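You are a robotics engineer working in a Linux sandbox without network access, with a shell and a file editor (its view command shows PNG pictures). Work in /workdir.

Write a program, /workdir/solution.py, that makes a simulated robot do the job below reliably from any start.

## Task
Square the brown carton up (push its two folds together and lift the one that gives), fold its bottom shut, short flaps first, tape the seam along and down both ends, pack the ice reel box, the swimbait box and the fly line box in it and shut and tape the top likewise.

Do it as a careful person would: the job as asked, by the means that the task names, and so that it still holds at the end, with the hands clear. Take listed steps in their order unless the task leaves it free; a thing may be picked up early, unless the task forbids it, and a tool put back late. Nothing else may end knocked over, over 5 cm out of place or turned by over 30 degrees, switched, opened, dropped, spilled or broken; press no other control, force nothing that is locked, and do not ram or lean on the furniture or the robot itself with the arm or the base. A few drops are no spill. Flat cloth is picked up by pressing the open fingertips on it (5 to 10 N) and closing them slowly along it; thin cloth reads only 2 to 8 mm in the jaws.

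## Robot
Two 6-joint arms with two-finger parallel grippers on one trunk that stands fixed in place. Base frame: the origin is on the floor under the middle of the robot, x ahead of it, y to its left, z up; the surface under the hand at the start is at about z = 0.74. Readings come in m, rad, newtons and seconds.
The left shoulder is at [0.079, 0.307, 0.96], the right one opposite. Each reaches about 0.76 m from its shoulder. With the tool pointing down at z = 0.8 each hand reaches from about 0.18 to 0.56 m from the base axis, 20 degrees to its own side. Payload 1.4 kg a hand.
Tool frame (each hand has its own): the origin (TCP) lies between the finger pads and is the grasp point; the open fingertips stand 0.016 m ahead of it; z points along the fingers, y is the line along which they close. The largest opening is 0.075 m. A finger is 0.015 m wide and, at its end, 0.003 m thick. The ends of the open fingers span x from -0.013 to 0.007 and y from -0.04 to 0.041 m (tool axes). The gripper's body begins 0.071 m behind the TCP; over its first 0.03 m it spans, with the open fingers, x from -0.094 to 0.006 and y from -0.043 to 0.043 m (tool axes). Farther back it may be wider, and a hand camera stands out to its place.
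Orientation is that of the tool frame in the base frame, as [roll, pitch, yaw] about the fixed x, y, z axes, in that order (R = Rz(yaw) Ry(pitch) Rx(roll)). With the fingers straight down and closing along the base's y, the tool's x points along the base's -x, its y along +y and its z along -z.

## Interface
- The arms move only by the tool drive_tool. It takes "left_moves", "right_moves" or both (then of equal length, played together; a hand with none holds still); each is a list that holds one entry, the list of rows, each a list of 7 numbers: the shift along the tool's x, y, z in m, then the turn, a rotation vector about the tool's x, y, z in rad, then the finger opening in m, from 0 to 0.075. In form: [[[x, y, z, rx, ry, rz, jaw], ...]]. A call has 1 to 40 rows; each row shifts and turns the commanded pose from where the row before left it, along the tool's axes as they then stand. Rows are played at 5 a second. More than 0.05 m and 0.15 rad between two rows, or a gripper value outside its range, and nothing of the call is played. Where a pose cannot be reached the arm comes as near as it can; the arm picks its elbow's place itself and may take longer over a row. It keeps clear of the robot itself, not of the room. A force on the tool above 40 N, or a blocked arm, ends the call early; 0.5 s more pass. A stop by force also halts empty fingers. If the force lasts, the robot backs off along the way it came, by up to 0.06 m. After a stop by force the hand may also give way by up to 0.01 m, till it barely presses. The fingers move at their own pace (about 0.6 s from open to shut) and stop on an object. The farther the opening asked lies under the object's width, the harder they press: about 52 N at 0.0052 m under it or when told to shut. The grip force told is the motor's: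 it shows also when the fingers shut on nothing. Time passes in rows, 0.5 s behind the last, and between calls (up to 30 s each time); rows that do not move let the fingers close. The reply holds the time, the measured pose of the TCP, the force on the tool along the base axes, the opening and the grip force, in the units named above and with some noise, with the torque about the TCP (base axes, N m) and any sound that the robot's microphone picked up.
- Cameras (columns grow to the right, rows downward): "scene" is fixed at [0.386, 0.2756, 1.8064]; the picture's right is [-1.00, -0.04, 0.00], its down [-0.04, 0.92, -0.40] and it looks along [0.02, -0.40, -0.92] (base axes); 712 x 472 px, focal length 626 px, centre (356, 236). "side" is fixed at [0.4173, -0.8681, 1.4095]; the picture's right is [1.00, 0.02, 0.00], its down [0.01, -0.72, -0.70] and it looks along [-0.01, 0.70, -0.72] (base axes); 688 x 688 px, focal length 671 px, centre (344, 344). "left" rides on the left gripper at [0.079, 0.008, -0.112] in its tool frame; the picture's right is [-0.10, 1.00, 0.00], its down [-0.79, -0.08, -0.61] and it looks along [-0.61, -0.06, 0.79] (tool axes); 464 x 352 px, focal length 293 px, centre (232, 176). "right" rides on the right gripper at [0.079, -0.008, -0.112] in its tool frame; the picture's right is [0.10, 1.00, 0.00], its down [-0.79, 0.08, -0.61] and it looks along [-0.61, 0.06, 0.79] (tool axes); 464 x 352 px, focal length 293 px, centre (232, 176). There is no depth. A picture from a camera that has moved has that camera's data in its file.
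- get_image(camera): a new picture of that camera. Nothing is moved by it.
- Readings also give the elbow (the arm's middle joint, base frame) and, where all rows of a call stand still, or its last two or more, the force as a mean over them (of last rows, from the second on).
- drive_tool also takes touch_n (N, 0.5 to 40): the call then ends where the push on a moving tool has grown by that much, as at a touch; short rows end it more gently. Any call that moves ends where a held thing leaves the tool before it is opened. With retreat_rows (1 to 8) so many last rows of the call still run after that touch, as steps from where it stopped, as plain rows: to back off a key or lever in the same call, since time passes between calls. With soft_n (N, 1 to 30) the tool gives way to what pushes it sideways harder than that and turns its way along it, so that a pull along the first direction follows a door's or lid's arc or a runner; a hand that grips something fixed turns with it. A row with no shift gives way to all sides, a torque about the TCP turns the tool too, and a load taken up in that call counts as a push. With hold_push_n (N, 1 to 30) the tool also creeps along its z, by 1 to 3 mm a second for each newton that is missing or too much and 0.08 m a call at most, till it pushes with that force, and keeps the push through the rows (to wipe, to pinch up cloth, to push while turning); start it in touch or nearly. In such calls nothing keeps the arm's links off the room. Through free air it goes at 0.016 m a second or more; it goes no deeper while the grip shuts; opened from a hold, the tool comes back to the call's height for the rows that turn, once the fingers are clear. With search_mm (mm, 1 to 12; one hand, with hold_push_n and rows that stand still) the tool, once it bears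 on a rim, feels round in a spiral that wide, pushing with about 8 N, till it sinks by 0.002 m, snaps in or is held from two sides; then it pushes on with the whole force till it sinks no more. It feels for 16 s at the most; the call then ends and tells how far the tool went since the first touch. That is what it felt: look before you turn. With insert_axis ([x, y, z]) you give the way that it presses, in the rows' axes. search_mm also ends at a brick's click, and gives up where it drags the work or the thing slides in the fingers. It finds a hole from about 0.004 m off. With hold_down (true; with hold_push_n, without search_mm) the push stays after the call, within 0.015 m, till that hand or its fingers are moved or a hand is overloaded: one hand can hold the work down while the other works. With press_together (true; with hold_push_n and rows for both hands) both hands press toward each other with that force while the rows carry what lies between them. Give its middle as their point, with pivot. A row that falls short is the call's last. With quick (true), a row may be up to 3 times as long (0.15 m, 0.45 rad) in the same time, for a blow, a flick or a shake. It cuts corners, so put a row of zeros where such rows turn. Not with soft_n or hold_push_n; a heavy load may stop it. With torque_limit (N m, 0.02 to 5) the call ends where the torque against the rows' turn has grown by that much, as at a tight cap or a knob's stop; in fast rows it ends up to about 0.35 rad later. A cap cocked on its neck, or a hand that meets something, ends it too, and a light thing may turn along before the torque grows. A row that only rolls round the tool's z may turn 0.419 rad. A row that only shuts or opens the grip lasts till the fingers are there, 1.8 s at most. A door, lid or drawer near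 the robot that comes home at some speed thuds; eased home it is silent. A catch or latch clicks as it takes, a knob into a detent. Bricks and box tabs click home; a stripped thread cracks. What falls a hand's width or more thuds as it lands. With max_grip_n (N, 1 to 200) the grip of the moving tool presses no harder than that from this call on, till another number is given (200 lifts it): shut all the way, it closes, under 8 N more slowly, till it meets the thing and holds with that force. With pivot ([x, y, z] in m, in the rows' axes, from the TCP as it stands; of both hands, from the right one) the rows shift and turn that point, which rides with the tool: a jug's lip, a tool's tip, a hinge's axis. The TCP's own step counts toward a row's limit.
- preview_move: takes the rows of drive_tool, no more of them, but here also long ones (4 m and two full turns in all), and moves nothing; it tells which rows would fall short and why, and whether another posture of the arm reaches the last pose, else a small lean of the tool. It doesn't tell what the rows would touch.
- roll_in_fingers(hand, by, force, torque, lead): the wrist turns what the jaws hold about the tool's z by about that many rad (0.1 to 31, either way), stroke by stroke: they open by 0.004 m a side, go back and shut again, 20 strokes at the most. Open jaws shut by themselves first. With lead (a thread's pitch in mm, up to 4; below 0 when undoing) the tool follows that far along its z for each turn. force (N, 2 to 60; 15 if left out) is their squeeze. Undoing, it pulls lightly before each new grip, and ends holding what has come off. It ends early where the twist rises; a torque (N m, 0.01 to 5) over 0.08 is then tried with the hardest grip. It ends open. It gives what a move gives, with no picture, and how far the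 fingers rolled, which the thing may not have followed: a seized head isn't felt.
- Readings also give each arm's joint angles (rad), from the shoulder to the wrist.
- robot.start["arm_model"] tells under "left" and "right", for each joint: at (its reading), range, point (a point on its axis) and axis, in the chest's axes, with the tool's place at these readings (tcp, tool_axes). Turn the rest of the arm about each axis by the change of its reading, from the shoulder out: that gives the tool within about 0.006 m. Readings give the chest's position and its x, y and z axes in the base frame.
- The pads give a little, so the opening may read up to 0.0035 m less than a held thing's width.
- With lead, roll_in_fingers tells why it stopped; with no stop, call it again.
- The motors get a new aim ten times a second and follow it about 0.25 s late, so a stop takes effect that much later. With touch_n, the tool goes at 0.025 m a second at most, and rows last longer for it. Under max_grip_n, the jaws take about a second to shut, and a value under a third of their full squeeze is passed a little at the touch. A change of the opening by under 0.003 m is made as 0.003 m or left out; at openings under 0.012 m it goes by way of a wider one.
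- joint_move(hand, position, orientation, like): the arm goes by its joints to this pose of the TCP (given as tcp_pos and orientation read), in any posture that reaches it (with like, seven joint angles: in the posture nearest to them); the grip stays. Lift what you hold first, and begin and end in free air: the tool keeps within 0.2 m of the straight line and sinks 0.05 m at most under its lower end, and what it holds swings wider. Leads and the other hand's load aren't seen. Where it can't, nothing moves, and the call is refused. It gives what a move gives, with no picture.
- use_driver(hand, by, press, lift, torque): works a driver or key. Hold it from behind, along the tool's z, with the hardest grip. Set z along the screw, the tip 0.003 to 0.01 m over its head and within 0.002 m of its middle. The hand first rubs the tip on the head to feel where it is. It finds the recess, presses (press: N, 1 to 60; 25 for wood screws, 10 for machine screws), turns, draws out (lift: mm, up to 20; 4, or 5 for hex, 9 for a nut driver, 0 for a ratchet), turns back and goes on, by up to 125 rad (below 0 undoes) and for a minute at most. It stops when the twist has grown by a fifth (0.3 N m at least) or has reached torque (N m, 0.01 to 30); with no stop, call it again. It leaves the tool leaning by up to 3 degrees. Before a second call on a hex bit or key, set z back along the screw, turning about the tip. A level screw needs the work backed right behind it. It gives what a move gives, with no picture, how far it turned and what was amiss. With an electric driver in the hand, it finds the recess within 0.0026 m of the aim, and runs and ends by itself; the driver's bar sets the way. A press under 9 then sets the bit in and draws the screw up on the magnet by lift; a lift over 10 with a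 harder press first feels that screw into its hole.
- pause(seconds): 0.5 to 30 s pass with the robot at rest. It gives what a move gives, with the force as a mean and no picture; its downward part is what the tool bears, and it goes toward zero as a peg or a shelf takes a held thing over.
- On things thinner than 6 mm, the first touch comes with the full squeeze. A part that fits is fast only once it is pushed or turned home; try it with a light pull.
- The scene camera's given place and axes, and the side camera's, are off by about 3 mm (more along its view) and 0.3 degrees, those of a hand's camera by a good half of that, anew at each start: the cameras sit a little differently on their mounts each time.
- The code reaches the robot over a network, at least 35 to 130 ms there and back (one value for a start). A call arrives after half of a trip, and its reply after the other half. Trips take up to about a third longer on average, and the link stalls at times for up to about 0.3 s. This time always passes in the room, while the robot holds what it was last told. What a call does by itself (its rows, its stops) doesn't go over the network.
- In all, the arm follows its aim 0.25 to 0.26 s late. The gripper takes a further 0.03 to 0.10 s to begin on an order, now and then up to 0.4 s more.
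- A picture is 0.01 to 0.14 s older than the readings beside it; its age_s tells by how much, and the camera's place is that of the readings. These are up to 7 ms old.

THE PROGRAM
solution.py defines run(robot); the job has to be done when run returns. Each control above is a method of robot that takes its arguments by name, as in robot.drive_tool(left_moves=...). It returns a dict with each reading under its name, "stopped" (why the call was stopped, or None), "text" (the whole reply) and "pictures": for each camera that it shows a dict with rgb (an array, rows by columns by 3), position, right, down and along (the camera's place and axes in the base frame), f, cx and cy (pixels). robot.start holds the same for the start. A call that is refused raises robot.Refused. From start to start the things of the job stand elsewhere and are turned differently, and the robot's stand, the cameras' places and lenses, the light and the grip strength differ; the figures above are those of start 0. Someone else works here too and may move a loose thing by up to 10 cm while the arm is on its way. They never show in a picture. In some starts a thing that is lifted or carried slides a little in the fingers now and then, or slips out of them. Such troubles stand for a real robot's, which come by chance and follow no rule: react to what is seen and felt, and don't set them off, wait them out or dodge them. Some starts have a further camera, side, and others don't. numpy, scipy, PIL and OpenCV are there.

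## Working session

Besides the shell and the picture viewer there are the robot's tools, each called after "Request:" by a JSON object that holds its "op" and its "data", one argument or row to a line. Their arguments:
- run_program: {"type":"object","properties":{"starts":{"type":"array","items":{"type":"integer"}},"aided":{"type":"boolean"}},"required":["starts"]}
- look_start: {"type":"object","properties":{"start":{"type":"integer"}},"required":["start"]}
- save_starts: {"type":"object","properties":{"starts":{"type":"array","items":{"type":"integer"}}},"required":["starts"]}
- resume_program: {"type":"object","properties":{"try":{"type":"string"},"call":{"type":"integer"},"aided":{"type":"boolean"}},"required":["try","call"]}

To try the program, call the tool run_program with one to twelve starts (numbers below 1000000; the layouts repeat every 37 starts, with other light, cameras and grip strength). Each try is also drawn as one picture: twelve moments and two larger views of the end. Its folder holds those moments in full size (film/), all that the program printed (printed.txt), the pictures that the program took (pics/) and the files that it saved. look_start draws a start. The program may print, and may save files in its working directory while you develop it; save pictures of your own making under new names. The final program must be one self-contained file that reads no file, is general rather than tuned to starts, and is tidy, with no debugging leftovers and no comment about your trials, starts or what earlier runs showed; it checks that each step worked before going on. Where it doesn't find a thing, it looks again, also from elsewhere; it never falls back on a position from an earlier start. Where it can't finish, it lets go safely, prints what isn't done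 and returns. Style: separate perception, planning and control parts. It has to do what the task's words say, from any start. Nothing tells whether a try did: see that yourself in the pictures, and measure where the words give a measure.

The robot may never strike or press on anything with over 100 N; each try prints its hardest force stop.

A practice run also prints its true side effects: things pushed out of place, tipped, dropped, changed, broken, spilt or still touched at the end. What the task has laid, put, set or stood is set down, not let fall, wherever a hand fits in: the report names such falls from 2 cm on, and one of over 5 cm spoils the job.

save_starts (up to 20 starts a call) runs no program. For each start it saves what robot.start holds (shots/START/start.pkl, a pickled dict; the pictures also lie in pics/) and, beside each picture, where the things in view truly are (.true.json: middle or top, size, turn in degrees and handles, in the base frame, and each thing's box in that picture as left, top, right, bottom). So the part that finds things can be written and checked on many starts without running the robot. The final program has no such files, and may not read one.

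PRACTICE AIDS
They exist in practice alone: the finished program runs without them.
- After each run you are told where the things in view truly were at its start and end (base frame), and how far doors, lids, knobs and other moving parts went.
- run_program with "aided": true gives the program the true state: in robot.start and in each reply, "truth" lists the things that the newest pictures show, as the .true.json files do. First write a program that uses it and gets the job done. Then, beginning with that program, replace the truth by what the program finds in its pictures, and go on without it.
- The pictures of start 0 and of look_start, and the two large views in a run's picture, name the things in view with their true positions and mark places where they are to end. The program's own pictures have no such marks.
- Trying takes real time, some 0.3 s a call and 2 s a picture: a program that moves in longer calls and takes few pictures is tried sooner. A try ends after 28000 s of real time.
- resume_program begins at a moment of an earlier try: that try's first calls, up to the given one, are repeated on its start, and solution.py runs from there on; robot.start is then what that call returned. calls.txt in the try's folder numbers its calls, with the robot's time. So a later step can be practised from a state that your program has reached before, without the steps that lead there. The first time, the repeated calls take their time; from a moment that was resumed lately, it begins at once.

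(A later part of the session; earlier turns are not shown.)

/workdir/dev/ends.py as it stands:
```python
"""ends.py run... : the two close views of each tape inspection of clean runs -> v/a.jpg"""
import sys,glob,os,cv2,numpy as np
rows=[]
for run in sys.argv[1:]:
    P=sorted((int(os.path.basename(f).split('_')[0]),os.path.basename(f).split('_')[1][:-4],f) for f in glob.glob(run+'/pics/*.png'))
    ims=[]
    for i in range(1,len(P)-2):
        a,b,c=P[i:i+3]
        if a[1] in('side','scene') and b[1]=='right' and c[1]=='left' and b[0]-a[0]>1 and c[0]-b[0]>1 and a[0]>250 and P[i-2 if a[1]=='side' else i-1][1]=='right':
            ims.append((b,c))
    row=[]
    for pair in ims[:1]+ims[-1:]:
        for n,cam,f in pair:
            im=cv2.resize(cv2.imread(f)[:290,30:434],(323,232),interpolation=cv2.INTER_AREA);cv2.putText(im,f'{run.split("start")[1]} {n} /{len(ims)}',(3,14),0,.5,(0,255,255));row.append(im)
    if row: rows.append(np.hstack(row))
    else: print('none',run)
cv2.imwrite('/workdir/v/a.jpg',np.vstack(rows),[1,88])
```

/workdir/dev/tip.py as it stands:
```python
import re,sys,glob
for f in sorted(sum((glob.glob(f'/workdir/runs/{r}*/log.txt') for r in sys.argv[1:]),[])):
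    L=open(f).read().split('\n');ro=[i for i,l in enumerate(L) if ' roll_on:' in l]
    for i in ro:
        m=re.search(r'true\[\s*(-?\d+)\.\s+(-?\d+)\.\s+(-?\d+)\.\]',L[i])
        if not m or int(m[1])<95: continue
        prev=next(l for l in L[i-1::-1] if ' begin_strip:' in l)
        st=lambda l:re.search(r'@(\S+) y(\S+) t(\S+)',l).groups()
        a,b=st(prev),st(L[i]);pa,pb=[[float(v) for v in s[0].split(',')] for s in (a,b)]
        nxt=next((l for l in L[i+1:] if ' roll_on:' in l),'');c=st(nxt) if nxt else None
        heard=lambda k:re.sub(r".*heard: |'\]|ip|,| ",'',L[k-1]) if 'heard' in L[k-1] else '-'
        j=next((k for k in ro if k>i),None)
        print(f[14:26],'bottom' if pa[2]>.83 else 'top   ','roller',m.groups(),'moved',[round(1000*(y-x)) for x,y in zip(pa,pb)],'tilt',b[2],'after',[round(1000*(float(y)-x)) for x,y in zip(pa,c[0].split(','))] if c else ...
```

```bash
cd /workdir && cat src/70_job.py
```

```text
# ----------------------------------------------------------------------------------------------
# Control: the job, step by step
# ----------------------------------------------------------------------------------------------

class Job:
    def __init__(self, robot):
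        self.scene = Scene()
        self.rig = Rig(robot, self.scene)
        self.lookout = Lookout(self.rig)
        self.squaring_place = self.squaring_worth = self.gun_home = self.taken_from = None
        self.gun_taken = self.taped = self.flap_doubted = False
        self.packed = {}

    def steps(self):
        return [("finding the things", self.survey),
                ("making room", self.make_room),
                ("laying the carton straight", self.lay_straight),
                ("squaring the carton up", self.square_up),
                ("standing the carton bottom up", self.stand_up),
                ("folding the bottom's short flaps", self.shut_shorts),
                ("folding the bottom's long flaps", self.shut_longs),
                ("taping the bottom", self.seal),
                ("turning the carton over", self.turn_over),
                *[("packing the " + name, functools.partial(self.pack, name)) for name in PACKING],
                ("folding the top's short flaps", self.shut_shorts),
                ("folding the top's long flaps", self.shut_longs),
                ("taping the top", self.seal),
                ("putting the tape gun back", self.return_gun)]

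    def achieve(self, done, act, attempts=4):
        """Act until a check is passed; after a mishap, back out and take stock before going on."""
        tried = 0
        while tried < attempts:
            try:
                if done():
                    return
                act()
                tried += 1
            except Mishap as mishap:
                print("trying again:", mishap)
                self.recover(closely=tried > 0 or not isinstance(mishap, Moved))
                tried += 0.5 if isinstance(mishap, Moved) else 1
        if not done():
            raise Stuck("too many attempts have failed")

    def clear_hands(self):
        """Back out of the work, lay down what is held and draw the arms back."""
        rig = self.rig
        for attempt in range(4):
            with contextlib.suppress(Mishap):
                rig.withdraw()
                if attempt % 2:
                    rig.rest(*set(HANDS) - set(rig.held))
                for hand, (name, _) in list(rig.held.items()):
                    if name == GUN:
                        self.lay_gun(self.taken_from)
                    else:
                        self.set_down(hand, self.taken_from, leeway=0.01 + 0.01 * attempt)
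                return rig.rest(*HANDS)
        if rig.held:
            raise Stuck("a hand cannot lay down what it holds")

    def let_go(self):
        """End with empty hands; what cannot be laid at its place is lowered onto whatever lies under it."""
        rig = self.rig
        with contextlib.suppress(Stuck):
            return self.clear_hands()
        for hand in list(rig.held):
            with contextlib.suppress(Mishap):
                tool = rig.at(hand)
                rig.follow({hand: [shifted(tool, (TABLE - tool[2, 3]) * Z)]}, 0.03, touch_n=10)
            rig.release(hand)
            rig.set_fingers(hand, OPEN)
        with contextlib.suppress(Stuck):
            self.clear_hands()

    def recover(self, closely):
        self.clear_hands()
        views, fallen = self.lookout.views(), self.rig.fallen
        with contextlib.suppress(Mishap):
            self.lookout.relocate_carton(views, closely)
            views += self.lookout.look_over_boxes() if closely else []
            for name in [GUN, *ITEMS]:
                if name in fallen and name in ITEMS and self.lookout.sees_inside("left", name):
                    self.note_packed(name)
                elif name in fallen:
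                    self.lookout.find_anew(name, views)
                elif name in self.scene.things:
                    self.lookout.locate(name, views)

    def approach(self, name, goals, opening=None):
        """Bring hands to poses near a thing and look again. Gives the small shift that the new look asks for."""
        before = self.scene.things[name].frame
        for hand, goal in goals.items():
            self.rig.travel(hand, goal, opening[hand] if isinstance(opening, dict) else opening)
        views = self.lookout.views(*goals)
        now = self.lookout.locate(name, views).frame
        if name in ITEMS:
            self.lookout.check_boxes(views, but=name)
        distance, angle = gap(before, now)
        if distance > 0.015 or angle > 6 * DEG:
            raise Moved(f"the {name} is not where it was")
        return now @ inverse(before)

    def survey(self):
        self.lookout.survey()
        self.gun_home = self.scene.things[GUN].frame

    # Boxes

    def take(self, name, hand, grip):
        rig, box = self.rig, self.scene.things[name]
        tool = self.approach(name, {hand: shifted(box.frame @ grip, HOVER * Z)}, OPEN) @ box.frame @ grip
        rig.follow({hand: [shifted(tool, 0.03 * Z), tool]}, 0.08)
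        rig.set_fingers(hand, 0, force=12, rows=6)
        if abs(rig.gap(hand) - width_in(box, grip) + 0.002) > 0.006:
            rig.set_fingers(hand, OPEN)
            raise Mishap(f"the grip has missed the {name}")
        self.taken_from = rig.hold(hand, name, grip, tool)
        rig.follow({hand: [shifted(tool, 0.025 * Z)]}, 0.08)

    def transfer(self, name, goals):
        try:
            hand, grip, goal = plan_transfer(self.scene, name, goals)
        except Mishap:
            return self.pull(name)
        self.take(name, hand, grip)
        self.set_down(hand, goal)

    def set_down(self, hand, goal, leeway=0.008):
        rig, (name, grip) = self.rig, self.rig.held[hand]
        goal = free_spot(self.scene, name, hand, grip, goal)
        rig.travel(hand, shifted(goal @ grip, HOVER * Z))
        self.lookout.check_boxes(self.lookout.views(hand), but=name)
        rig.lower(hand, [shifted(goal @ grip, -0.001 * Z)], leeway)
        rig.release(hand)
        rig.set_fingers(hand, OPEN)
        self.scene.put(at(self.scene.things[name], goal))
        rig.follow({hand: [shifted(goal @ grip, HOVER * Z)]})
        self.lookout.locate(name, self.lookout.views(hand))

    def pull(self, name):
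        stroke, way = (plan_hook if name in ITEMS else plan_drag)(self.scene, name)
        self.rig.play(stroke.moved(self.approach(name, {stroke.hand: stroke.tools[0]}, 0)), speed=0.05)
        thing = self.scene.things[name]
        self.scene.put(at(thing, shifted(thing.frame, way)))
        self.lookout.inspect(name, [stroke.hand])

    def make_room(self):
        self.squaring_place, self.squaring_worth = plan_squaring_place(self.scene.without(*ITEMS))
        self.clear_way(0.012)

    def boxes_left_first(self):
        return sorted(set(ITEMS) & set(self.scene.things), key=lambda name: -self.scene.things[name].frame[1, 3])

    def clear_way(self, leeway=0.025):
        """Set aside any box that lies where the carton is to go; someone may have moved one there."""
        scene, views = self.scene, self.lookout.views()
        for name in [GUN, *self.boxes_left_first()]:
            self.lookout.locate(name, views)
        needed = needed_room(scene, self.squaring_place)
        for name in self.boxes_left_first():
            self.achieve(lambda: intrusion(scene.things[name], needed) < leeway,
                         lambda: self.transfer(name, parking_spots(scene, name, needed)))

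    def gather_boxes(self):
        """Bring the boxes into easy reach, as far as can be, while the carton does not stand before them."""
        scene, needed = self.scene, needed_room(self.scene, self.squaring_place)
        self.clear_way()
        for name in self.boxes_left_first():
            with contextlib.suppress(Stuck):
                self.achieve(lambda: is_handy(scene, name),
                             lambda: self.transfer(name, handy_spots(scene, name, needed)), attempts=6)
        self.clear_way()

    # The flat carton

    def lay_straight(self):
        def lies_straight():
            place, enough = self.scene.carton.place(), min(0.15, 0.7 * self.squaring_worth)
            distance, angle = gap(place, self.squaring_place)
            return (distance < 0.012 and angle < 3 * DEG or squaring_worths(self.scene, place[None])[0] > enough
                    and stand_up_worth(self.scene, place) > enough)

        self.achieve(lies_straight, lambda: self.slide(lying(self.squaring_place, FLAT)), attempts=7)

    def slide(self, goal):
        strokes, reached = plan_slide(self.scene, goal)
        shift = self.approach(CARTON, {stroke.hand: stroke.tools[0] for stroke in strokes}, 0)
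        self.rig.play(*[stroke.moved(shift) for stroke in strokes], speed=0.06)
        self.scene.put(at(self.scene.carton, shift @ reached))
        self.lookout.locate(CARTON, self.lookout.views(*HANDS))

    def square_up(self):
        self.clear_way()
        self.achieve(lambda: abs(self.scene.carton.lean) < 20 * DEG, self.square, attempts=5)

    def square(self):
        if self.scene.carton.is_flat():
            self.lay_straight()
        rig, carton = self.rig, self.scene.carton
        squaring = Squaring(carton.place(), carton.lean + SHUT)
        self.approach(CARTON, squaring.beside(0.035), {"left": 0, "right": OPEN})
        squaring.place = self.scene.carton.place()
        rig.follow({hand: [squaring.beside(0.015)[hand], tool] for hand, tool in squaring.beside(-0.006).items()}, 0.05)
        squaring.levels = {hand: np.clip(apply(rig.at(hand), point)[2] - TABLE, -0.006, 0.004)
                           for hand, point in (("left", TIP), ("right", PAD_EDGE))}
        rig.play(*squaring.lift(), speed=0.05)
        rig.follow({"right": [squaring.steady()]}, 0.04)
        rig.follow({"left": [squaring.prop(0.014, 0.01), squaring.prop(0.13, 0.13)]})
        rig.follow({"right": squaring.overbend()}, 0.04)
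        rig.pause(8)
        rig.follow({"right": squaring.release()}, 0.06)
        squared, *others = opening_stages(squaring.place)
        self.scene.put(squared)
        self.lookout.inspect(CARTON, HANDS, *others)

    # Moving the carton

    def stand_up(self):
        self.clear_way()
        self.achieve(lambda: self.scene.carton.stands(), lambda: self.tip(taping_places(self.scene)), attempts=6)

    def turn_over(self):
        self.gather_boxes()
        self.scene.put(self.scene.carton.folded(range(4), SHUT).other_end())
        self.taped = False
        self.achieve(lambda: self.scene.carton.stands(), lambda: self.tip(packing_places(self.scene)), attempts=8)

    def tip(self, places):
        """Take the carton a quarter turn nearer to standing at one of these places, from where that can be done."""
        scene = self.scene
        if scene.carton.frame[2, 2] < -0.7:
            return self.squeeze_carry(*self.plan_at(rolling_places(scene), plan_lay_down, 0.025, 8 * DEG))
        if planned_worth(plan_stand_up, scene, places) < 2 * LEAST:
            with contextlib.suppress(NoWay):
                if scene.carton.lower.min() > FOLDED:
                    self.bring_to(lying_places(scene), 0.01, 4 * DEG)
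                else:
                    self.squeeze_carry(*plan_lay_down(scene)[1:])
        self.pinch_carry(*plan_stand_up(scene, places)[1:])

    def clasp(self, clasp, shift):
        self.rig.follow({clasp.hand: shift @ clasp.tools}, 0.06)
        self.rig.set_fingers(clasp.hand, clasp.shut, clasp.force, rows=5)
        if self.rig.gap(clasp.hand) < BOARD / 3:
            raise Mishap("the grip has missed the flap")

    def unclasp(self, clasp):
        self.rig.set_fingers(clasp.hand, min(max(clasp.opening, self.rig.gap(clasp.hand) + 0.02), OPEN), rows=3)

    def pinch_carry(self, hand, grip, hover, way):
        rig, carton = self.rig, self.scene.carton
        rig.make_way(hand, way @ grip)
        clasp = Clasp(hand, [carton.frame @ hover, carton.frame @ grip])
        self.clasp(clasp, self.approach(CARTON, {hand: clasp.tools[0]}, clasp.opening))
        rig.follow({hand: way[:-1] @ grip}, 0.08, 0.45)
        rig.follow({hand: way[-1:] @ grip}, 0.04)
        self.unclasp(clasp)
        pinched = np.argmin([board.distance(apply(grip, TIP)) for board in carton.solids[1::3]])
        carried = at(carton, way[-1])
        self.scene.put(carried if carton.stands() else carried.squared(pinched))
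        rig.follow({hand: [way[-1] @ hover]})
        self.lookout.inspect(CARTON, None, carried)

    def bring_to(self, places, distance=0.018, angle=6 * DEG):
        """Slide the standing carton to one of the first of these poses: by a free flap, or else by two walls."""
        scene, goals = self.scene, self.scene.carton.resting(places[:12])

        def is_there():
            scene.put(scene.carton.like(goals[0]))
            distances, angles = gap(scene.carton.frame, goals)
            return np.any((distances < distance) & (angles < angle))

        def slide():
            try:
                plan = plan_pinch(scene, goals)[1:]
            except Mishap:
                return self.slide(goals[0])
            self.pinch_carry(*plan)

        with contextlib.suppress(Stuck):
            self.achieve(is_there, slide, attempts=3)

    def plan_at(self, places, planner, *tolerances):
        """Plan work on the carton at the first of some places; if the arms are cramped there, at the best other."""
        self.bring_to(places, *tolerances)
        if planned_worth(planner, self.scene) < 2.5 * LEAST:
            self.bring_to(best_place(self.scene, places, planner)[None], 0.008, 3 * DEG)
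        return planner(self.scene)[1:]

    def squeeze_carry(self, strokes, goal):
        shift = self.approach(CARTON, {stroke.hand: stroke.tools[0] for stroke in strokes}, OPEN)
        self.rig.play(*[stroke.moved(shift) for stroke in strokes], speed=0.05, spin=0.3)
        unmoved = self.scene.carton
        self.scene.put(at(unmoved, shift @ goal))
        self.lookout.inspect(CARTON, HANDS, unmoved)

    # Flaps

    def shut_shorts(self):
        self.achieve(lambda: not self.raised(SHORTS, CREASED), lambda: self.shut_short(self.raised(SHORTS, CREASED)[0]),
                     attempts=8)

    def shut_longs(self):
        self.achieve(lambda: not self.raised(LONGS, BENT), lambda: self.shut_long(self.raised(LONGS, BENT)[0]),
                     attempts=7)

    def raised(self, flaps, angle):
        """Those of the upper flaps that are folded by less than this angle."""
        return [index for index in flaps if self.scene.carton.upper[index] < angle]

    def shut_short(self, index):
        def is_square():
            return abs(self.scene.carton.lean) < 4 * DEG + 0.2 * self.scene.carton.upper[:2].max()

        self.achieve(is_square, self.tuck)
        if self.raised([index], FOLDED):
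            self.fold(index)
        if not self.raised([index], FOLDED):
            self.crease(index)

    def shut_long(self, index):
        """A long flap that does not go down has jammed on the short ones, which are then creased once more."""
        self.fold(index)
        if len(self.raised(LONGS, BENT)) == 2:
            for short in SHORTS:
                self.shut_short(short)

    def tuck(self):
        rig, (clasps, ways) = self.rig, self.plan_at(taping_places(self.scene), plan_tuck)
        shift = self.approach(CARTON, {clasp.hand: clasp.tools[0] for clasp in clasps}, PINCH_OPENING)
        for clasp in clasps:
            self.clasp(clasp, shift)
        rig.follow({hand: shift @ way[:-3] for hand, way in ways.items()}, 0.04, 0.3)
        rig.pause(4)
        rig.follow({hand: shift @ way[-3:-1] for hand, way in ways.items()}, 0.04, 0.3)
        for clasp in clasps:
            self.unclasp(clasp)
        rig.follow({hand: shift @ way[-1:] for hand, way in ways.items()}, 0.06)
        self.scene.put(self.scene.carton.changed(lean=0.3 * self.scene.carton.lean))
        self.lookout.inspect_flaps(clasps[0].hand, [0], SPRINGS_TO * TUCK)

    def fold(self, index):
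        strokes, comes, leaves = self.plan_at(taping_places(self.scene), functools.partial(plan_fold, index=index))
        shift, back = self.approach(CARTON, comes, 0), int(SPRINGS_TO * len(strokes[0].tools))
        self.rig.play(*[stroke.moved(shift) for stroke in strokes], speed=0.04, spin=0.4)
        self.rig.pause(4)
        self.rig.follow({stroke.hand: shift @ [*stroke.tools[:back - 1:-1], leaves[stroke.hand]]
                         for stroke in strokes}, 0.06)
        self.lookout.inspect_flaps(strokes[0].hand, [index], SPRINGS_TO * BENDS[index])

    def crease(self, index):
        """Folded card springs back, so a short flap is pinched far down against its wall for a while."""
        clasp, = self.plan_at(taping_places(self.scene), functools.partial(plan_straddle, index=index))
        shift = self.approach(CARTON, {clasp.hand: clasp.tools[0]}, clasp.opening)
        self.clasp(clasp, shift)
        self.rig.pause(9)
        self.unclasp(clasp)
        self.rig.follow({clasp.hand: shift @ clasp.tools[::-1]}, 0.08)
        self.lookout.inspect_flaps(clasp.hand, [index], SHUT)

    # The tape gun

    def take_gun(self, grip):
        rig, gun = self.rig, self.scene.things[GUN]
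        hover = gun.frame @ backed_off(grip)
        shift = self.approach(GUN, {"right": hover}, GUN_OPENING)
        tool = shift @ gun.frame @ grip
        rig.follow({"right": [between(shift @ hover, tool, 0.5), tool]}, 0.08, still=1)
        rig.set_fingers("right", 0, rows=5)
        if abs(rig.gap("right") - width_in(gun, grip)) > 0.004:
            rig.set_fingers("right", GUN_OPENING)
            raise Mishap("the grip has missed the " + GUN)
        self.taken_from = rig.hold("right", GUN, grip, tool)
        if not self.gun_taken:
            self.gun_home, self.gun_taken = self.taken_from, True
        rig.follow({"right": [tool, shifted(tool, 0.03 * Z)]}, 0.06)

    def lay_gun(self, goal):
        """A gun that is left to tip over would come to rest on the lower finger, so that sinks to the table first."""
        rig, (_, grip) = self.rig, self.rig.held["right"]
        tool, hover = goal @ grip, goal @ backed_off(grip)
        tips = abs(tool[2, 1]) > 0.5
        opening = OPEN if tips and quarters_over(goal) else GUN_OPENING
        rig.travel("right", shifted(tool, 0.03 * Z))
        rig.follow({"right": [tool]}, 0.04)
        rig.release("right")
        rig.follow({"right": [tool]}, 0.04)
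        rig.set_fingers("right", opening)
        self.scene.put(at(self.scene.things[GUN], goal))
        if tips:
            sink = clearance(arm_balls("right", tool, opening), [TABLE_BLOCK]) + 0.002
            rig.follow({"right": [shifted(tool, -sink * Z)]}, 0.03, still=2)
            hover = shifted(hover, -sink * Z)
        rig.follow({"right": [hover]})
        (self.lookout.find_anew if tips else self.lookout.locate)(GUN, self.lookout.views("right"))

    def shift_gun(self, goals):
        """Lay the gun down at one of these poses; one that has fallen is first drawn into reach and righted."""
        scene, fallen_over = self.scene, quarters_over(self.scene.things[GUN].frame)
        try:
            grip, goal = plan_righting(scene) if fallen_over else plan_gun_shift(scene, goals)
        except NoWay:
            return self.pull(GUN)
        self.take_gun(grip)
        self.lay_gun(goal)

    def fetch_gun(self, grip):
        """The grip for taping is mostly out of reach, so the gun is first laid down turned."""
        def is_ready():
            frame = self.scene.things[GUN].frame
            return not quarters_over(frame) and gun_worth(self.scene, frame, grip) > 2 * LEAST

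        self.achieve(is_ready, lambda: self.shift_gun(gun_stands(self.scene, self.gun_home, grip)), attempts=10)
        self.take_gun(grip)

    def return_gun(self):
        def is_home():
            distance, angle = gap(self.scene.things[GUN].frame, self.gun_home)
            return distance < 0.03 and angle < 18 * DEG and GUN not in self.rig.fallen

        near_home = around(self.gun_home, 0.016, 12 * DEG)
        self.achieve(is_home, lambda: self.shift_gun(gun_spots(self.scene, near_home, 0.003)[::5]), attempts=10)
        self.rig.rest(*HANDS)

    # Taping

    def seal(self):
        self.achieve(lambda: self.taped and self.lookout.inspect_tape(), self.tape, attempts=9)

    def tape(self):
        self.shut_longs()
        rig, (taping,) = self.rig, self.plan_at(taping_places(self.scene), plan_taping)
        self.fetch_gun(taping.grip)
        rig.travel("right", shifted(taping.stroke("start").tools[0], 0.04 * Z))
        taping = Taping(self.scene, [self.lookout.inspect_load("right", from_aside=True)])
        rig.follow({"right": taping.stroke("start").tools[:1]}, 0.06)
        self.begin_strip(taping)
        self.end_strip(taping)
        self.taped = True
        self.lay_gun(self.taken_from)

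    def roll_on(self, *strokes, **manner):
        """Lay tape, which must be heard to come off the roll before it is heard to part. Gives how often it rips."""
        self.rig.heard.clear()
        self.rig.play(*strokes, **manner)
        sounds = [sound for sound in self.rig.heard if sound in ("rip", "snap")]
        if sounds[:1] != ["rip"]:
            raise Mishap("the tape has parted" if sounds else "the tape has not taken hold")
        return sounds.count("rip")

    def begin_strip(self, taping):
        """The left hand shuts the long flaps and holds them till the tape is up one end and over the corner.

        A flap that looks raised twice in a row is left to the closer inspection that follows the taping.
        """
        rig = self.rig
        self.approach(CARTON, {"left": taping.pressed(0, [OVER_FLAPS], [0]).tools[0]}, OPEN)
        closing = (OPEN, 0.04, 0), (0.06, 0.028, 5), (0.04, 0.013, 10), (HOLD_OPENING, 0, HOLD_PUSHES[0])
        for opening, height, push in closing:
            rig.openings["left"], hold = opening, taping.pressed(0, [height], [push])
            rig.play(hold, speed=0.04, still=1)
        if taping.left_over_top(0, rig.at("left")) > 0.01:
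            raise Mishap("the long flaps do not shut")
        self.flap_doubted = not self.lookout.sees_shut(self.lookout.views("left")) and not self.flap_doubted
        if self.flap_doubted:
            raise Mishap("a long flap has slipped past the fingers")
        self.scene.put(self.scene.carton.folded(range(4), SHUT))
        leaving = taping.pressed(0, [0, OVER_FLAPS], [0, 0])
        self.roll_on(*taping.backed("start", hold), speed=0.035, still=2)
        rig.play(*taping.backed("ease", hold), speed=0.035)
        self.lookout.glance(CARTON, self.lookout.views("left"))
        self.roll_on(taping.stroke("corner"), speed=0.035)
        rig.play(leaving, speed=0.08)
        self.lookout.glance(CARTON, self.lookout.views("left"))
        rig.rest("left")

    def end_strip(self, taping):
        rig = self.rig
        self.roll_on(taping.stroke("seam"), speed=0.04)
        rig.travel("left", taping.pressed(1, [OVER_TOP], [0]).tools[0], HOLD_OPENING)
        self.lookout.glance(CARTON, self.lookout.views("left"))
        hold = taping.pressed(1, [0, 0], [0, HOLD_PUSHES[1]])
        rig.play(hold, speed=0.05)
        if self.roll_on(*taping.backed("end", hold), speed=0.03) < 2:
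            rig.play(*taping.backed("again", hold), speed=0.03)
        rig.play(*taping.backed("cut", hold), speed=0.03, spin=0.25)
        rig.play(taping.pressed(1, [0, OVER_TOP], [0, 0]), speed=0.08)
        rig.rest("left")

    # Packing

    def pack(self, name):
        self.achieve(lambda: name in self.packed, lambda: self.put_in(name), attempts=6)

    def put_in(self, name):
        rig, scene = self.rig, self.scene
        level = FLOOR + (max(self.packed.values()) if len(self.packed) == 2 else 0)
        planner = functools.partial(plan_packing, name=name, level=level)
        try:
            hand, grip, way = self.plan_at(packing_places(scene), planner, 0.025, 10 * DEG)
        except NoWay:
            return self.fetch_box(name, packing_stands(scene, name, level))
        self.take(name, hand, grip)
        self.approach(CARTON, {hand: way[0] @ grip})
        grip = self.lookout.inspect_load(hand)
        tools = plan_packing(scene, name, level, (hand, grip))[3] @ grip
        rig.travel(hand, tools[0])
        try:
            rig.follow({hand: tools[1:3]}, 0.06)
            rig.lower(hand, tools[3:])
            rig.release(hand)
            rig.set_fingers(hand, rig.gap(hand) + 0.008)
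        finally:
            rig.follow({hand: [tool for tool in tools[::-1] if tool[2, 3] > rig.at(hand)[2, 3]] or tools[:1]}, 0.08)
        if not self.lookout.sees_inside(hand, name):
            rig.fallen.add(name)
            raise Mishap(f"the {name} is not in the carton")
        self.note_packed(name)

    def fetch_box(self, name, stands):
        """Take a box to one of these poses; to get at one that lies behind the carton, that is moved aside."""
        try:
            self.transfer(name, stands)
        except NoWay:
            self.bring_to(taping_places(self.scene))
            self.gather_boxes()

    def note_packed(self, name):
        box = self.scene.things.pop(name)
        self.rig.fallen.discard(name)
        self.packed[name] = 2 * box.solids[0].half[np.abs(box.frame[2, :3]).argmax()]


def run(robot):
    job = Job(robot)
    steps = job.steps()
    for index, (_, step) in enumerate(steps):
        try:
            step()
        except Exception as trouble:
            print(f"Giving up: {trouble}. Not done:", ", ".join(name for name, _ in steps[index:]) + ".")
            return job.let_go()
    print("The carton is packed and taped shut.")
```

Request:
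{"op": "run_program", "data": {
  "starts": [228,251,225,234],
  "aided": true
}}

```text
start 228: the program ran to its end; ended at 1167 s after 673 calls; force stops 0; side effects: none; picture: runs/107_start228/film.png
truly, at the start (base frame, m): ice reel box middle [0.385, 0.119, 0.76], turned -17.0 degrees; brown carton inside top [0.471, -0.097, 0.818], turned -70.0 degrees; swimbait box middle [0.479, 0.261, 0.755], turned 169.0 degrees; fly line box middle [0.648, 0.121, 0.757], turned -174.0 degrees; brown carton left bottom flap middle [0.421, -0.078, 0.748], turned to 0.0 degrees (shut 90.0, open 0.0); brown carton front bottom flap middle [0.43, -0.113, 0.742], turned to 0.0 degrees (shut 90.0, open 0.0); brown carton left wall middle [0.501, -0.049, 0.748], turned to 2.0 degrees (shut 90.0, open 0.0); brown carton back bottom flap middle [0.481, -0.253, 0.751], turned to 0.0 degrees (shut 90.0, open 0.0); brown carton right bottom flap middle [0.497, -0.285, 0.744], turned to -0.0 degrees (shut 90.0, open 0.0); brown carton back wall middle [0.564, -0.223, 0.751], turned to 178.0 degrees (shut 90.0, open 0.0); brown carton left top flap middle [0.581, -0.02, 0.748], turned to 0.0 degrees (shut 90.0, open 0.0); brown carton front top flap middle [0.597, -0.052, 0.742], turned to 0.0 degrees (shut 90.0, open 0.0); brown carton right wall middle [0.576, -0.256, 0.744], turned to 2.0 degrees (shut 90.0, open 0.0); brown carton back top flap middle [0.648, -0.193, 0.751], turned to 0.0 degrees (shut 90.0, open 0.0); brown carton right top flap middle [0.656, -0.227, 0.744], turned to -0.0 degrees (shut 90.0, open 0.0)
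truly, at the end (base frame, m): brown carton middle [0.462, -0.12, 0.792], turned -41.0 degrees; brown carton back top flap middle [0.391, -0.212, 0.843], turned to 90.3 degrees (shut 90.0, open 0.0); brown carton back wall middle [0.367, -0.241, 0.792], turned to 92.6 degrees (shut 90.0, open 0.0); brown carton right top flap middle [0.469, -0.23, 0.839], turned to 90.1 degrees (shut 90.0, open 0.0); brown carton left top flap middle [0.359, -0.132, 0.839], turned to 90.0 degrees (shut 90.0, open 0.0); red tape gun middle [0.514, -0.497, 0.769], turned 10.0 degrees; brown carton right wall middle [0.499, -0.254, 0.792], turned to 87.4 degrees (shut 90.0, open 0.0); brown carton front top flap middle [0.437, -0.149, 0.843], turned to 90.3 degrees (shut 90.0, open 0.0); brown carton back bottom flap middle [0.391, -0.212, 0.742], turned to 90.0 degrees (shut 90.0, open 0.0); brown carton left wall middle [0.329, -0.108, 0.792], turned to 87.4 degrees (shut 90.0, open 0.0)
truly, parts that move: brown carton left bottom flap turns from 90 (shut) to 0 (open) degrees: 0 at the start, -5.4 to 147 on the way, 89.7 at the end; brown carton front bottom flap turns from 90 (shut) to 0 (open) degrees: 0 at the start, 0 to 90.3 on the way, 90 at the end; brown carton left wall turns from 90 (shut) to 0 (open) degrees: 2 at the start, 2 to 135 on the way, 87.4 at the end; brown carton back bottom flap turns from 90 (shut) to 0 (open) degrees: 0 at the start, 0 to 90.3 on the way, 90 at the end; brown carton right bottom flap turns from 90 (shut) to 0 (open) degrees: -0 at the start, -0.9 to 146 on the way, 89.7 at the end; brown carton back wall turns from 90 (shut) to 0 (open) degrees: 178 at the start, 45 to 178 on the way, 92.6 at the end; brown carton left top flap turns from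 90 (shut) to 0 (open) degrees: 0 at the start, 0 to 147.2 on the way, 90 at the end; brown carton front top flap turns from 90 (shut) to 0 (open) degrees: 0 at the start, 0 to 90.3 on the way, 90.3 at the end
end call 673 t=1167 real=1358 w87 b 90? 90? 90? 90 t 90 90 90 90 @0.462,-0.120,0.792 y-41 t90

start 251: the program ran to its end; ended at 1324 s after 764 calls; force stops 0; side effects: none; picture: runs/107_start251/film.png
truly, at the start (base frame, m): ice reel box middle [0.404, 0.059, 0.76], turned -111.0 degrees; brown carton inside top [0.479, -0.173, 0.818], turned -87.0 degrees; swimbait box middle [0.574, 0.136, 0.755], turned -4.0 degrees; fly line box middle [0.66, 0.001, 0.757], turned 163.0 degrees; brown carton front bottom flap middle [0.435, -0.176, 0.742], turned to 0.0 degrees (shut 90.0, open 0.0); brown carton left bottom flap middle [0.437, -0.14, 0.748], turned to 0.0 degrees (shut 90.0, open 0.0); brown carton back bottom flap middle [0.442, -0.325, 0.751], turned to 0.0 degrees (shut 90.0, open 0.0); brown carton left wall middle [0.522, -0.136, 0.748], turned to 2.0 degrees (shut 90.0, open 0.0); brown carton right bottom flap middle [0.447, -0.36, 0.744], turned to -0.0 degrees (shut 90.0, open 0.0); brown carton back wall middle [0.531, -0.321, 0.751], turned to 178.0 degrees (shut 90.0, open 0.0); brown carton right wall middle [0.532, -0.356, 0.744], turned to 2.0 degrees (shut 90.0, open 0.0); brown carton left top flap middle [0.607, -0.132, 0.748], turned to 0.0 degrees (shut 90.0, open 0.0); brown carton front top flap middle [0.612, -0.167, 0.742], turned to 0.0 degrees (shut 90.0, open 0.0); brown carton back top flap middle [0.619, -0.317, 0.751], turned to 0.0 degrees (shut 90.0, open 0.0); brown carton right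 top flap middle [0.617, -0.352, 0.744], turned to -0.0 degrees (shut 90.0, open 0.0)
truly, at the end (base frame, m): brown carton middle [0.47, -0.122, 0.792], turned -40.0 degrees; brown carton back wall middle [0.377, -0.244, 0.792], turned to 92.6 degrees (shut 90.0, open 0.0); brown carton back top flap middle [0.402, -0.215, 0.843], turned to 90.3 degrees (shut 90.0, open 0.0)
truly, parts that move: brown carton front bottom flap turns from 90 (shut) to 0 (open) degrees: 0 at the start, 0 to 90.3 on the way, 90 at the end; brown carton left bottom flap turns from 90 (shut) to 0 (open) degrees: 0 at the start, -5.2 to 148.4 on the way, 89.7 at the end; brown carton back bottom flap turns from 90 (shut) to 0 (open) degrees: 0 at the start, 0 to 90.3 on the way, 90 at the end; brown carton left wall turns from 90 (shut) to 0 (open) degrees: 2 at the start, 2 to 135 on the way, 87.4 at the end; brown carton right bottom flap turns from 90 (shut) to 0 (open) degrees: -0 at the start, -1 to 147.1 on the way, 89.7 at the end; brown carton back wall turns from 90 (shut) to 0 (open) degrees: 178 at the start, 45 to 178 on the way, 92.6 at the end; brown carton right wall turns from 90 (shut) to 0 (open) degrees: 2 at the start, 2 to 135 on the way, 87.4 at the end; brown carton left top flap turns from 90 (shut) to 0 (open) degrees: 0 at the start, 0 to 147 on the way, 90 at the end
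end call 764 t=1324 real=1578 w87? b 90? 90? 90? 90? t 90? 90? 90? 90 @0.470,-0.122,0.792 y-40 t90

start 225: the program ran to its end; ended at 1285 s after 750 calls; force stops 0; side effects: none; picture: runs/107_start225/film.png
truly, at the start (base frame, m): brown carton middle [0.522, -0.019, 0.742], turned -105.0 degrees; ice reel box middle [0.389, 0.238, 0.76], turned 14.0 degrees; brown carton inside top [0.479, -0.007, 0.818], turned -105.0 degrees; swimbait box middle [0.551, 0.292, 0.755], turned -155.0 degrees; fly line box middle [0.743, 0.189, 0.757], turned 152.0 degrees; brown carton back bottom flap middle [0.396, -0.14, 0.751], turned to 0.0 degrees (shut 90.0, open 0.0); brown carton left bottom flap middle [0.449, 0.038, 0.748], turned to 0.0 degrees (shut 90.0, open 0.0); brown carton front bottom flap middle [0.436, 0.005, 0.742], turned to 0.0 degrees (shut 90.0, open 0.0); brown carton back wall middle [0.482, -0.163, 0.751], turned to 178.0 degrees (shut 90.0, open 0.0); brown carton left wall middle [0.531, 0.015, 0.748], turned to 2.0 degrees (shut 90.0, open 0.0); brown carton back top flap middle [0.567, -0.187, 0.751], turned to 0.0 degrees (shut 90.0, open 0.0); brown carton left top flap middle [0.613, -0.008, 0.748], turned to 0.0 degrees (shut 90.0, open 0.0); brown carton front top flap middle [0.607, -0.043, 0.742], turned to 0.0 degrees (shut 90.0, open 0.0)
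truly, at the end (base frame, m): brown carton middle [0.476, -0.12, 0.792], turned -40.0 degrees; brown carton back wall middle [0.382, -0.241, 0.792], turned to 92.6 degrees (shut 90.0, open 0.0); brown carton back top flap middle [0.407, -0.212, 0.843], turned to 90.3 degrees (shut 90.0, open 0.0); brown carton right top flap middle [0.484, -0.229, 0.839], turned to 90.3 degrees (shut 90.0, open 0.0); red tape gun middle [0.515, -0.391, 0.769], turned 10.0 degrees; brown carton left top flap middle [0.374, -0.132, 0.839], turned to 90.3 degrees (shut 90.0, open 0.0); brown carton right wall middle [0.515, -0.253, 0.792], turned to 87.4 degrees (shut 90.0, open 0.0); brown carton front top flap middle [0.452, -0.149, 0.843], turned to 90.3 degrees (shut 90.0, open 0.0); brown carton left wall middle [0.344, -0.108, 0.792], turned to 87.4 degrees (shut 90.0, open 0.0)
truly, parts that move: brown carton back bottom flap turns from 90 (shut) to 0 (open) degrees: 0 at the start, 0 to 90.3 on the way, 90 at the end; brown carton left bottom flap turns from 90 (shut) to 0 (open) degrees: 0 at the start, -5.2 to 148.5 on the way, 89.7 at the end; brown carton front bottom flap turns from 90 (shut) to 0 (open) degrees: 0 at the start, 0 to 90.3 on the way, 90 at the end; brown carton back wall turns from 90 (shut) to 0 (open) degrees: 178 at the start, 45 to 178 on the way, 92.6 at the end; brown carton left wall turns from 90 (shut) to 0 (open) degrees: 2 at the start, 2 to 135 on the way, 87.4 at the end; brown carton back top flap turns from 90 (shut) to 0 (open) degrees: 0 at the start, -1.5 to 90.4 on the way, 90.3 at the end; brown carton left top flap turns from 90 (shut) to 0 (open) degrees: 0 at the start, 0 to 148.2 on the way, 90.3 at the end; brown carton front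 top flap turns from 90 (shut) to 0 (open) degrees: 0 at the start, -0.1 to 90.3 on the way, 90.3 at the end
end call 750 t=1284 real=1490 w87 b 90? 90? 90? 90? t 90 90 90 90 @0.476,-0.120,0.792 y-40 t90

start 234: the program ran to its end; ended at 1344 s after 774 calls; force stops 0; side effects: none; picture: runs/107_start234/film.png
truly, at the start (base frame, m): brown carton middle [0.459, -0.231, 0.742], turned -54.0 degrees; ice reel box middle [0.444, -0.024, 0.76], turned 14.0 degrees; brown carton inside top [0.423, -0.257, 0.818], turned -54.0 degrees; swimbait box middle [0.473, 0.074, 0.755], turned 161.0 degrees; fly line box middle [0.664, -0.047, 0.757], turned 0.0 degrees; brown carton front bottom flap middle [0.387, -0.283, 0.742], turned to 0.0 degrees (shut 90.0, open 0.0); brown carton left bottom flap middle [0.37, -0.252, 0.748], turned to 0.0 degrees (shut 90.0, open 0.0); brown carton back bottom flap middle [0.474, -0.405, 0.751], turned to 0.0 degrees (shut 90.0, open 0.0); brown carton left wall middle [0.439, -0.203, 0.748], turned to 2.0 degrees (shut 90.0, open 0.0); brown carton right bottom flap middle [0.498, -0.431, 0.744], turned to -0.0 degrees (shut 90.0, open 0.0); brown carton back wall middle [0.546, -0.353, 0.751], turned to 178.0 degrees (shut 90.0, open 0.0); brown carton right wall middle [0.567, -0.382, 0.744], turned to 2.0 degrees (shut 90.0, open 0.0); brown carton left top flap middle [0.508, -0.153, 0.748], turned to 0.0 degrees (shut 90.0, open 0.0); brown carton front top flap middle [0.532, -0.18, 0.742], turned to 0.0 degrees (shut 90.0, open 0.0); brown carton back top flap middle [0.619, -0.302, 0.751], turned to 0.0 degrees (shut 90.0, open 0.0); red tape gun middle [0.514, -0.596, 0.769], turned 10.0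 degrees
truly, at the end (base frame, m): brown carton middle [0.463, -0.121, 0.792], turned -39.0 degrees; brown carton back wall middle [0.371, -0.244, 0.792], turned to 92.6 degrees (shut 90.0, open 0.0); brown carton back top flap middle [0.395, -0.215, 0.843], turned to 90.3 degrees (shut 90.0, open 0.0); brown carton right top flap middle [0.473, -0.231, 0.839], turned to 90.1 degrees (shut 90.0, open 0.0); brown carton back bottom flap middle [0.395, -0.215, 0.742], turned to 90.0 degrees (shut 90.0, open 0.0); brown carton left top flap middle [0.361, -0.135, 0.839], turned to 90.1 degrees (shut 90.0, open 0.0); brown carton right wall middle [0.504, -0.253, 0.792], turned to 87.4 degrees (shut 90.0, open 0.0); brown carton front top flap middle [0.439, -0.151, 0.843], turned to 90.3 degrees (shut 90.0, open 0.0); red tape gun middle [0.513, -0.597, 0.769], turned 10.0 degrees; brown carton left wall middle [0.33, -0.112, 0.792], turned to 87.4 degrees (shut 90.0, open 0.0); brown carton front bottom flap middle [0.439, -0.151, 0.742], turned to 90.0 degrees (shut 90.0, open 0.0)
truly, parts that move: brown carton front bottom flap turns from 90 (shut) to 0 (open) degrees: 0 at the start, 0 to 90.3 on the way, 90 at the end; brown carton left bottom flap turns from 90 (shut) to 0 (open) degrees: 0 at the start, -5.2 to 147.3 on the way, 89.7 at the end; brown carton back bottom flap turns from 90 (shut) to 0 (open) degrees: 0 at the start, 0 to 90.3 on the way, 90 at the end; brown carton left wall turns from 90 (shut) to 0 (open) degrees: 2 at the start, 2 to 135 on the way, 87.4 at the end; brown carton right bottom flap turns from 90 (shut) to 0 (open) degrees: -0 at the start, -0.5 to 146.2 on the way, 89.7 at the end; brown carton back wall turns from 90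 (shut) to 0 (open) degrees: 178 at the start, 45 to 178 on the way, 92.6 at the end; brown carton right wall turns from 90 (shut) to 0 (open) degrees: 2 at the start, 2 to 135 on the way, 87.4 at the end; brown carton left top flap turns from 90 (shut) to 0 (open) degrees: 0 at the start, 0 to 146.5 on the way, 90.1 at the end
end call 774 t=1344 real=1525 w87 b 90? 90? 90 90 t 90 90 90 90 @0.463,-0.121,0.792 y-39 t90
```

```bash
cd /workdir && for d in runs/107_*; do echo == $d; cat $d/printed.txt | cut -c1-200 | grep -v "^end call" | head -20; done; python3 dev/tip.py 107; python3 dev/ends.py runs/107_*
```

```text
== runs/107_start225
== runs/107_start228
== runs/107_start234
== runs/107_start251
107_start225 bottom roller ('119', '2', '38') moved [-7, 5, 7] tilt 90 after [0, 1, 0] rr rrr | l[ 0.344 -0.138  0.916]
107_start225 top    roller ('129', '4', '35') moved [0, 0, 0] tilt 90 after [0, 0, 0] rsnaprr rrr | l[ 0.356 -0.12   0.842]
107_start228 bottom roller ('114', '-2', '38') moved [-9, 6, 9] tilt 91 after [1, 1, 0] rr rrr | l[ 0.34  -0.122  0.913]
107_start228 top    roller ('125', '-0', '39') moved [0, 0, 0] tilt 90 after [0, 0, 0] rr rrr | l[ 0.343 -0.117  0.841]
107_start234 bottom roller ('119', '3', '43') moved [-7, 5, 7] tilt 90 after [1, 1, 0] rr rrr | l[ 0.345 -0.121  0.915]
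107_start234 top    roller ('131', '6', '43') moved [0, 0, 0] tilt 90 after [0, 0, 0] rr rrr | l[ 0.343 -0.118  0.844]
107_start251 bottom roller ('115', '-0', '42') moved [-9, 5, 8] tilt 90 after [0, 0, 0] rr rrr | l[ 0.345 -0.136  0.917]
107_start251 top    roller ('128', '0', '39') moved [0, 0, 0] tilt 90 after [0, 0, 0] rr rrr | l[ 0.35  -0.124  0.842]
```

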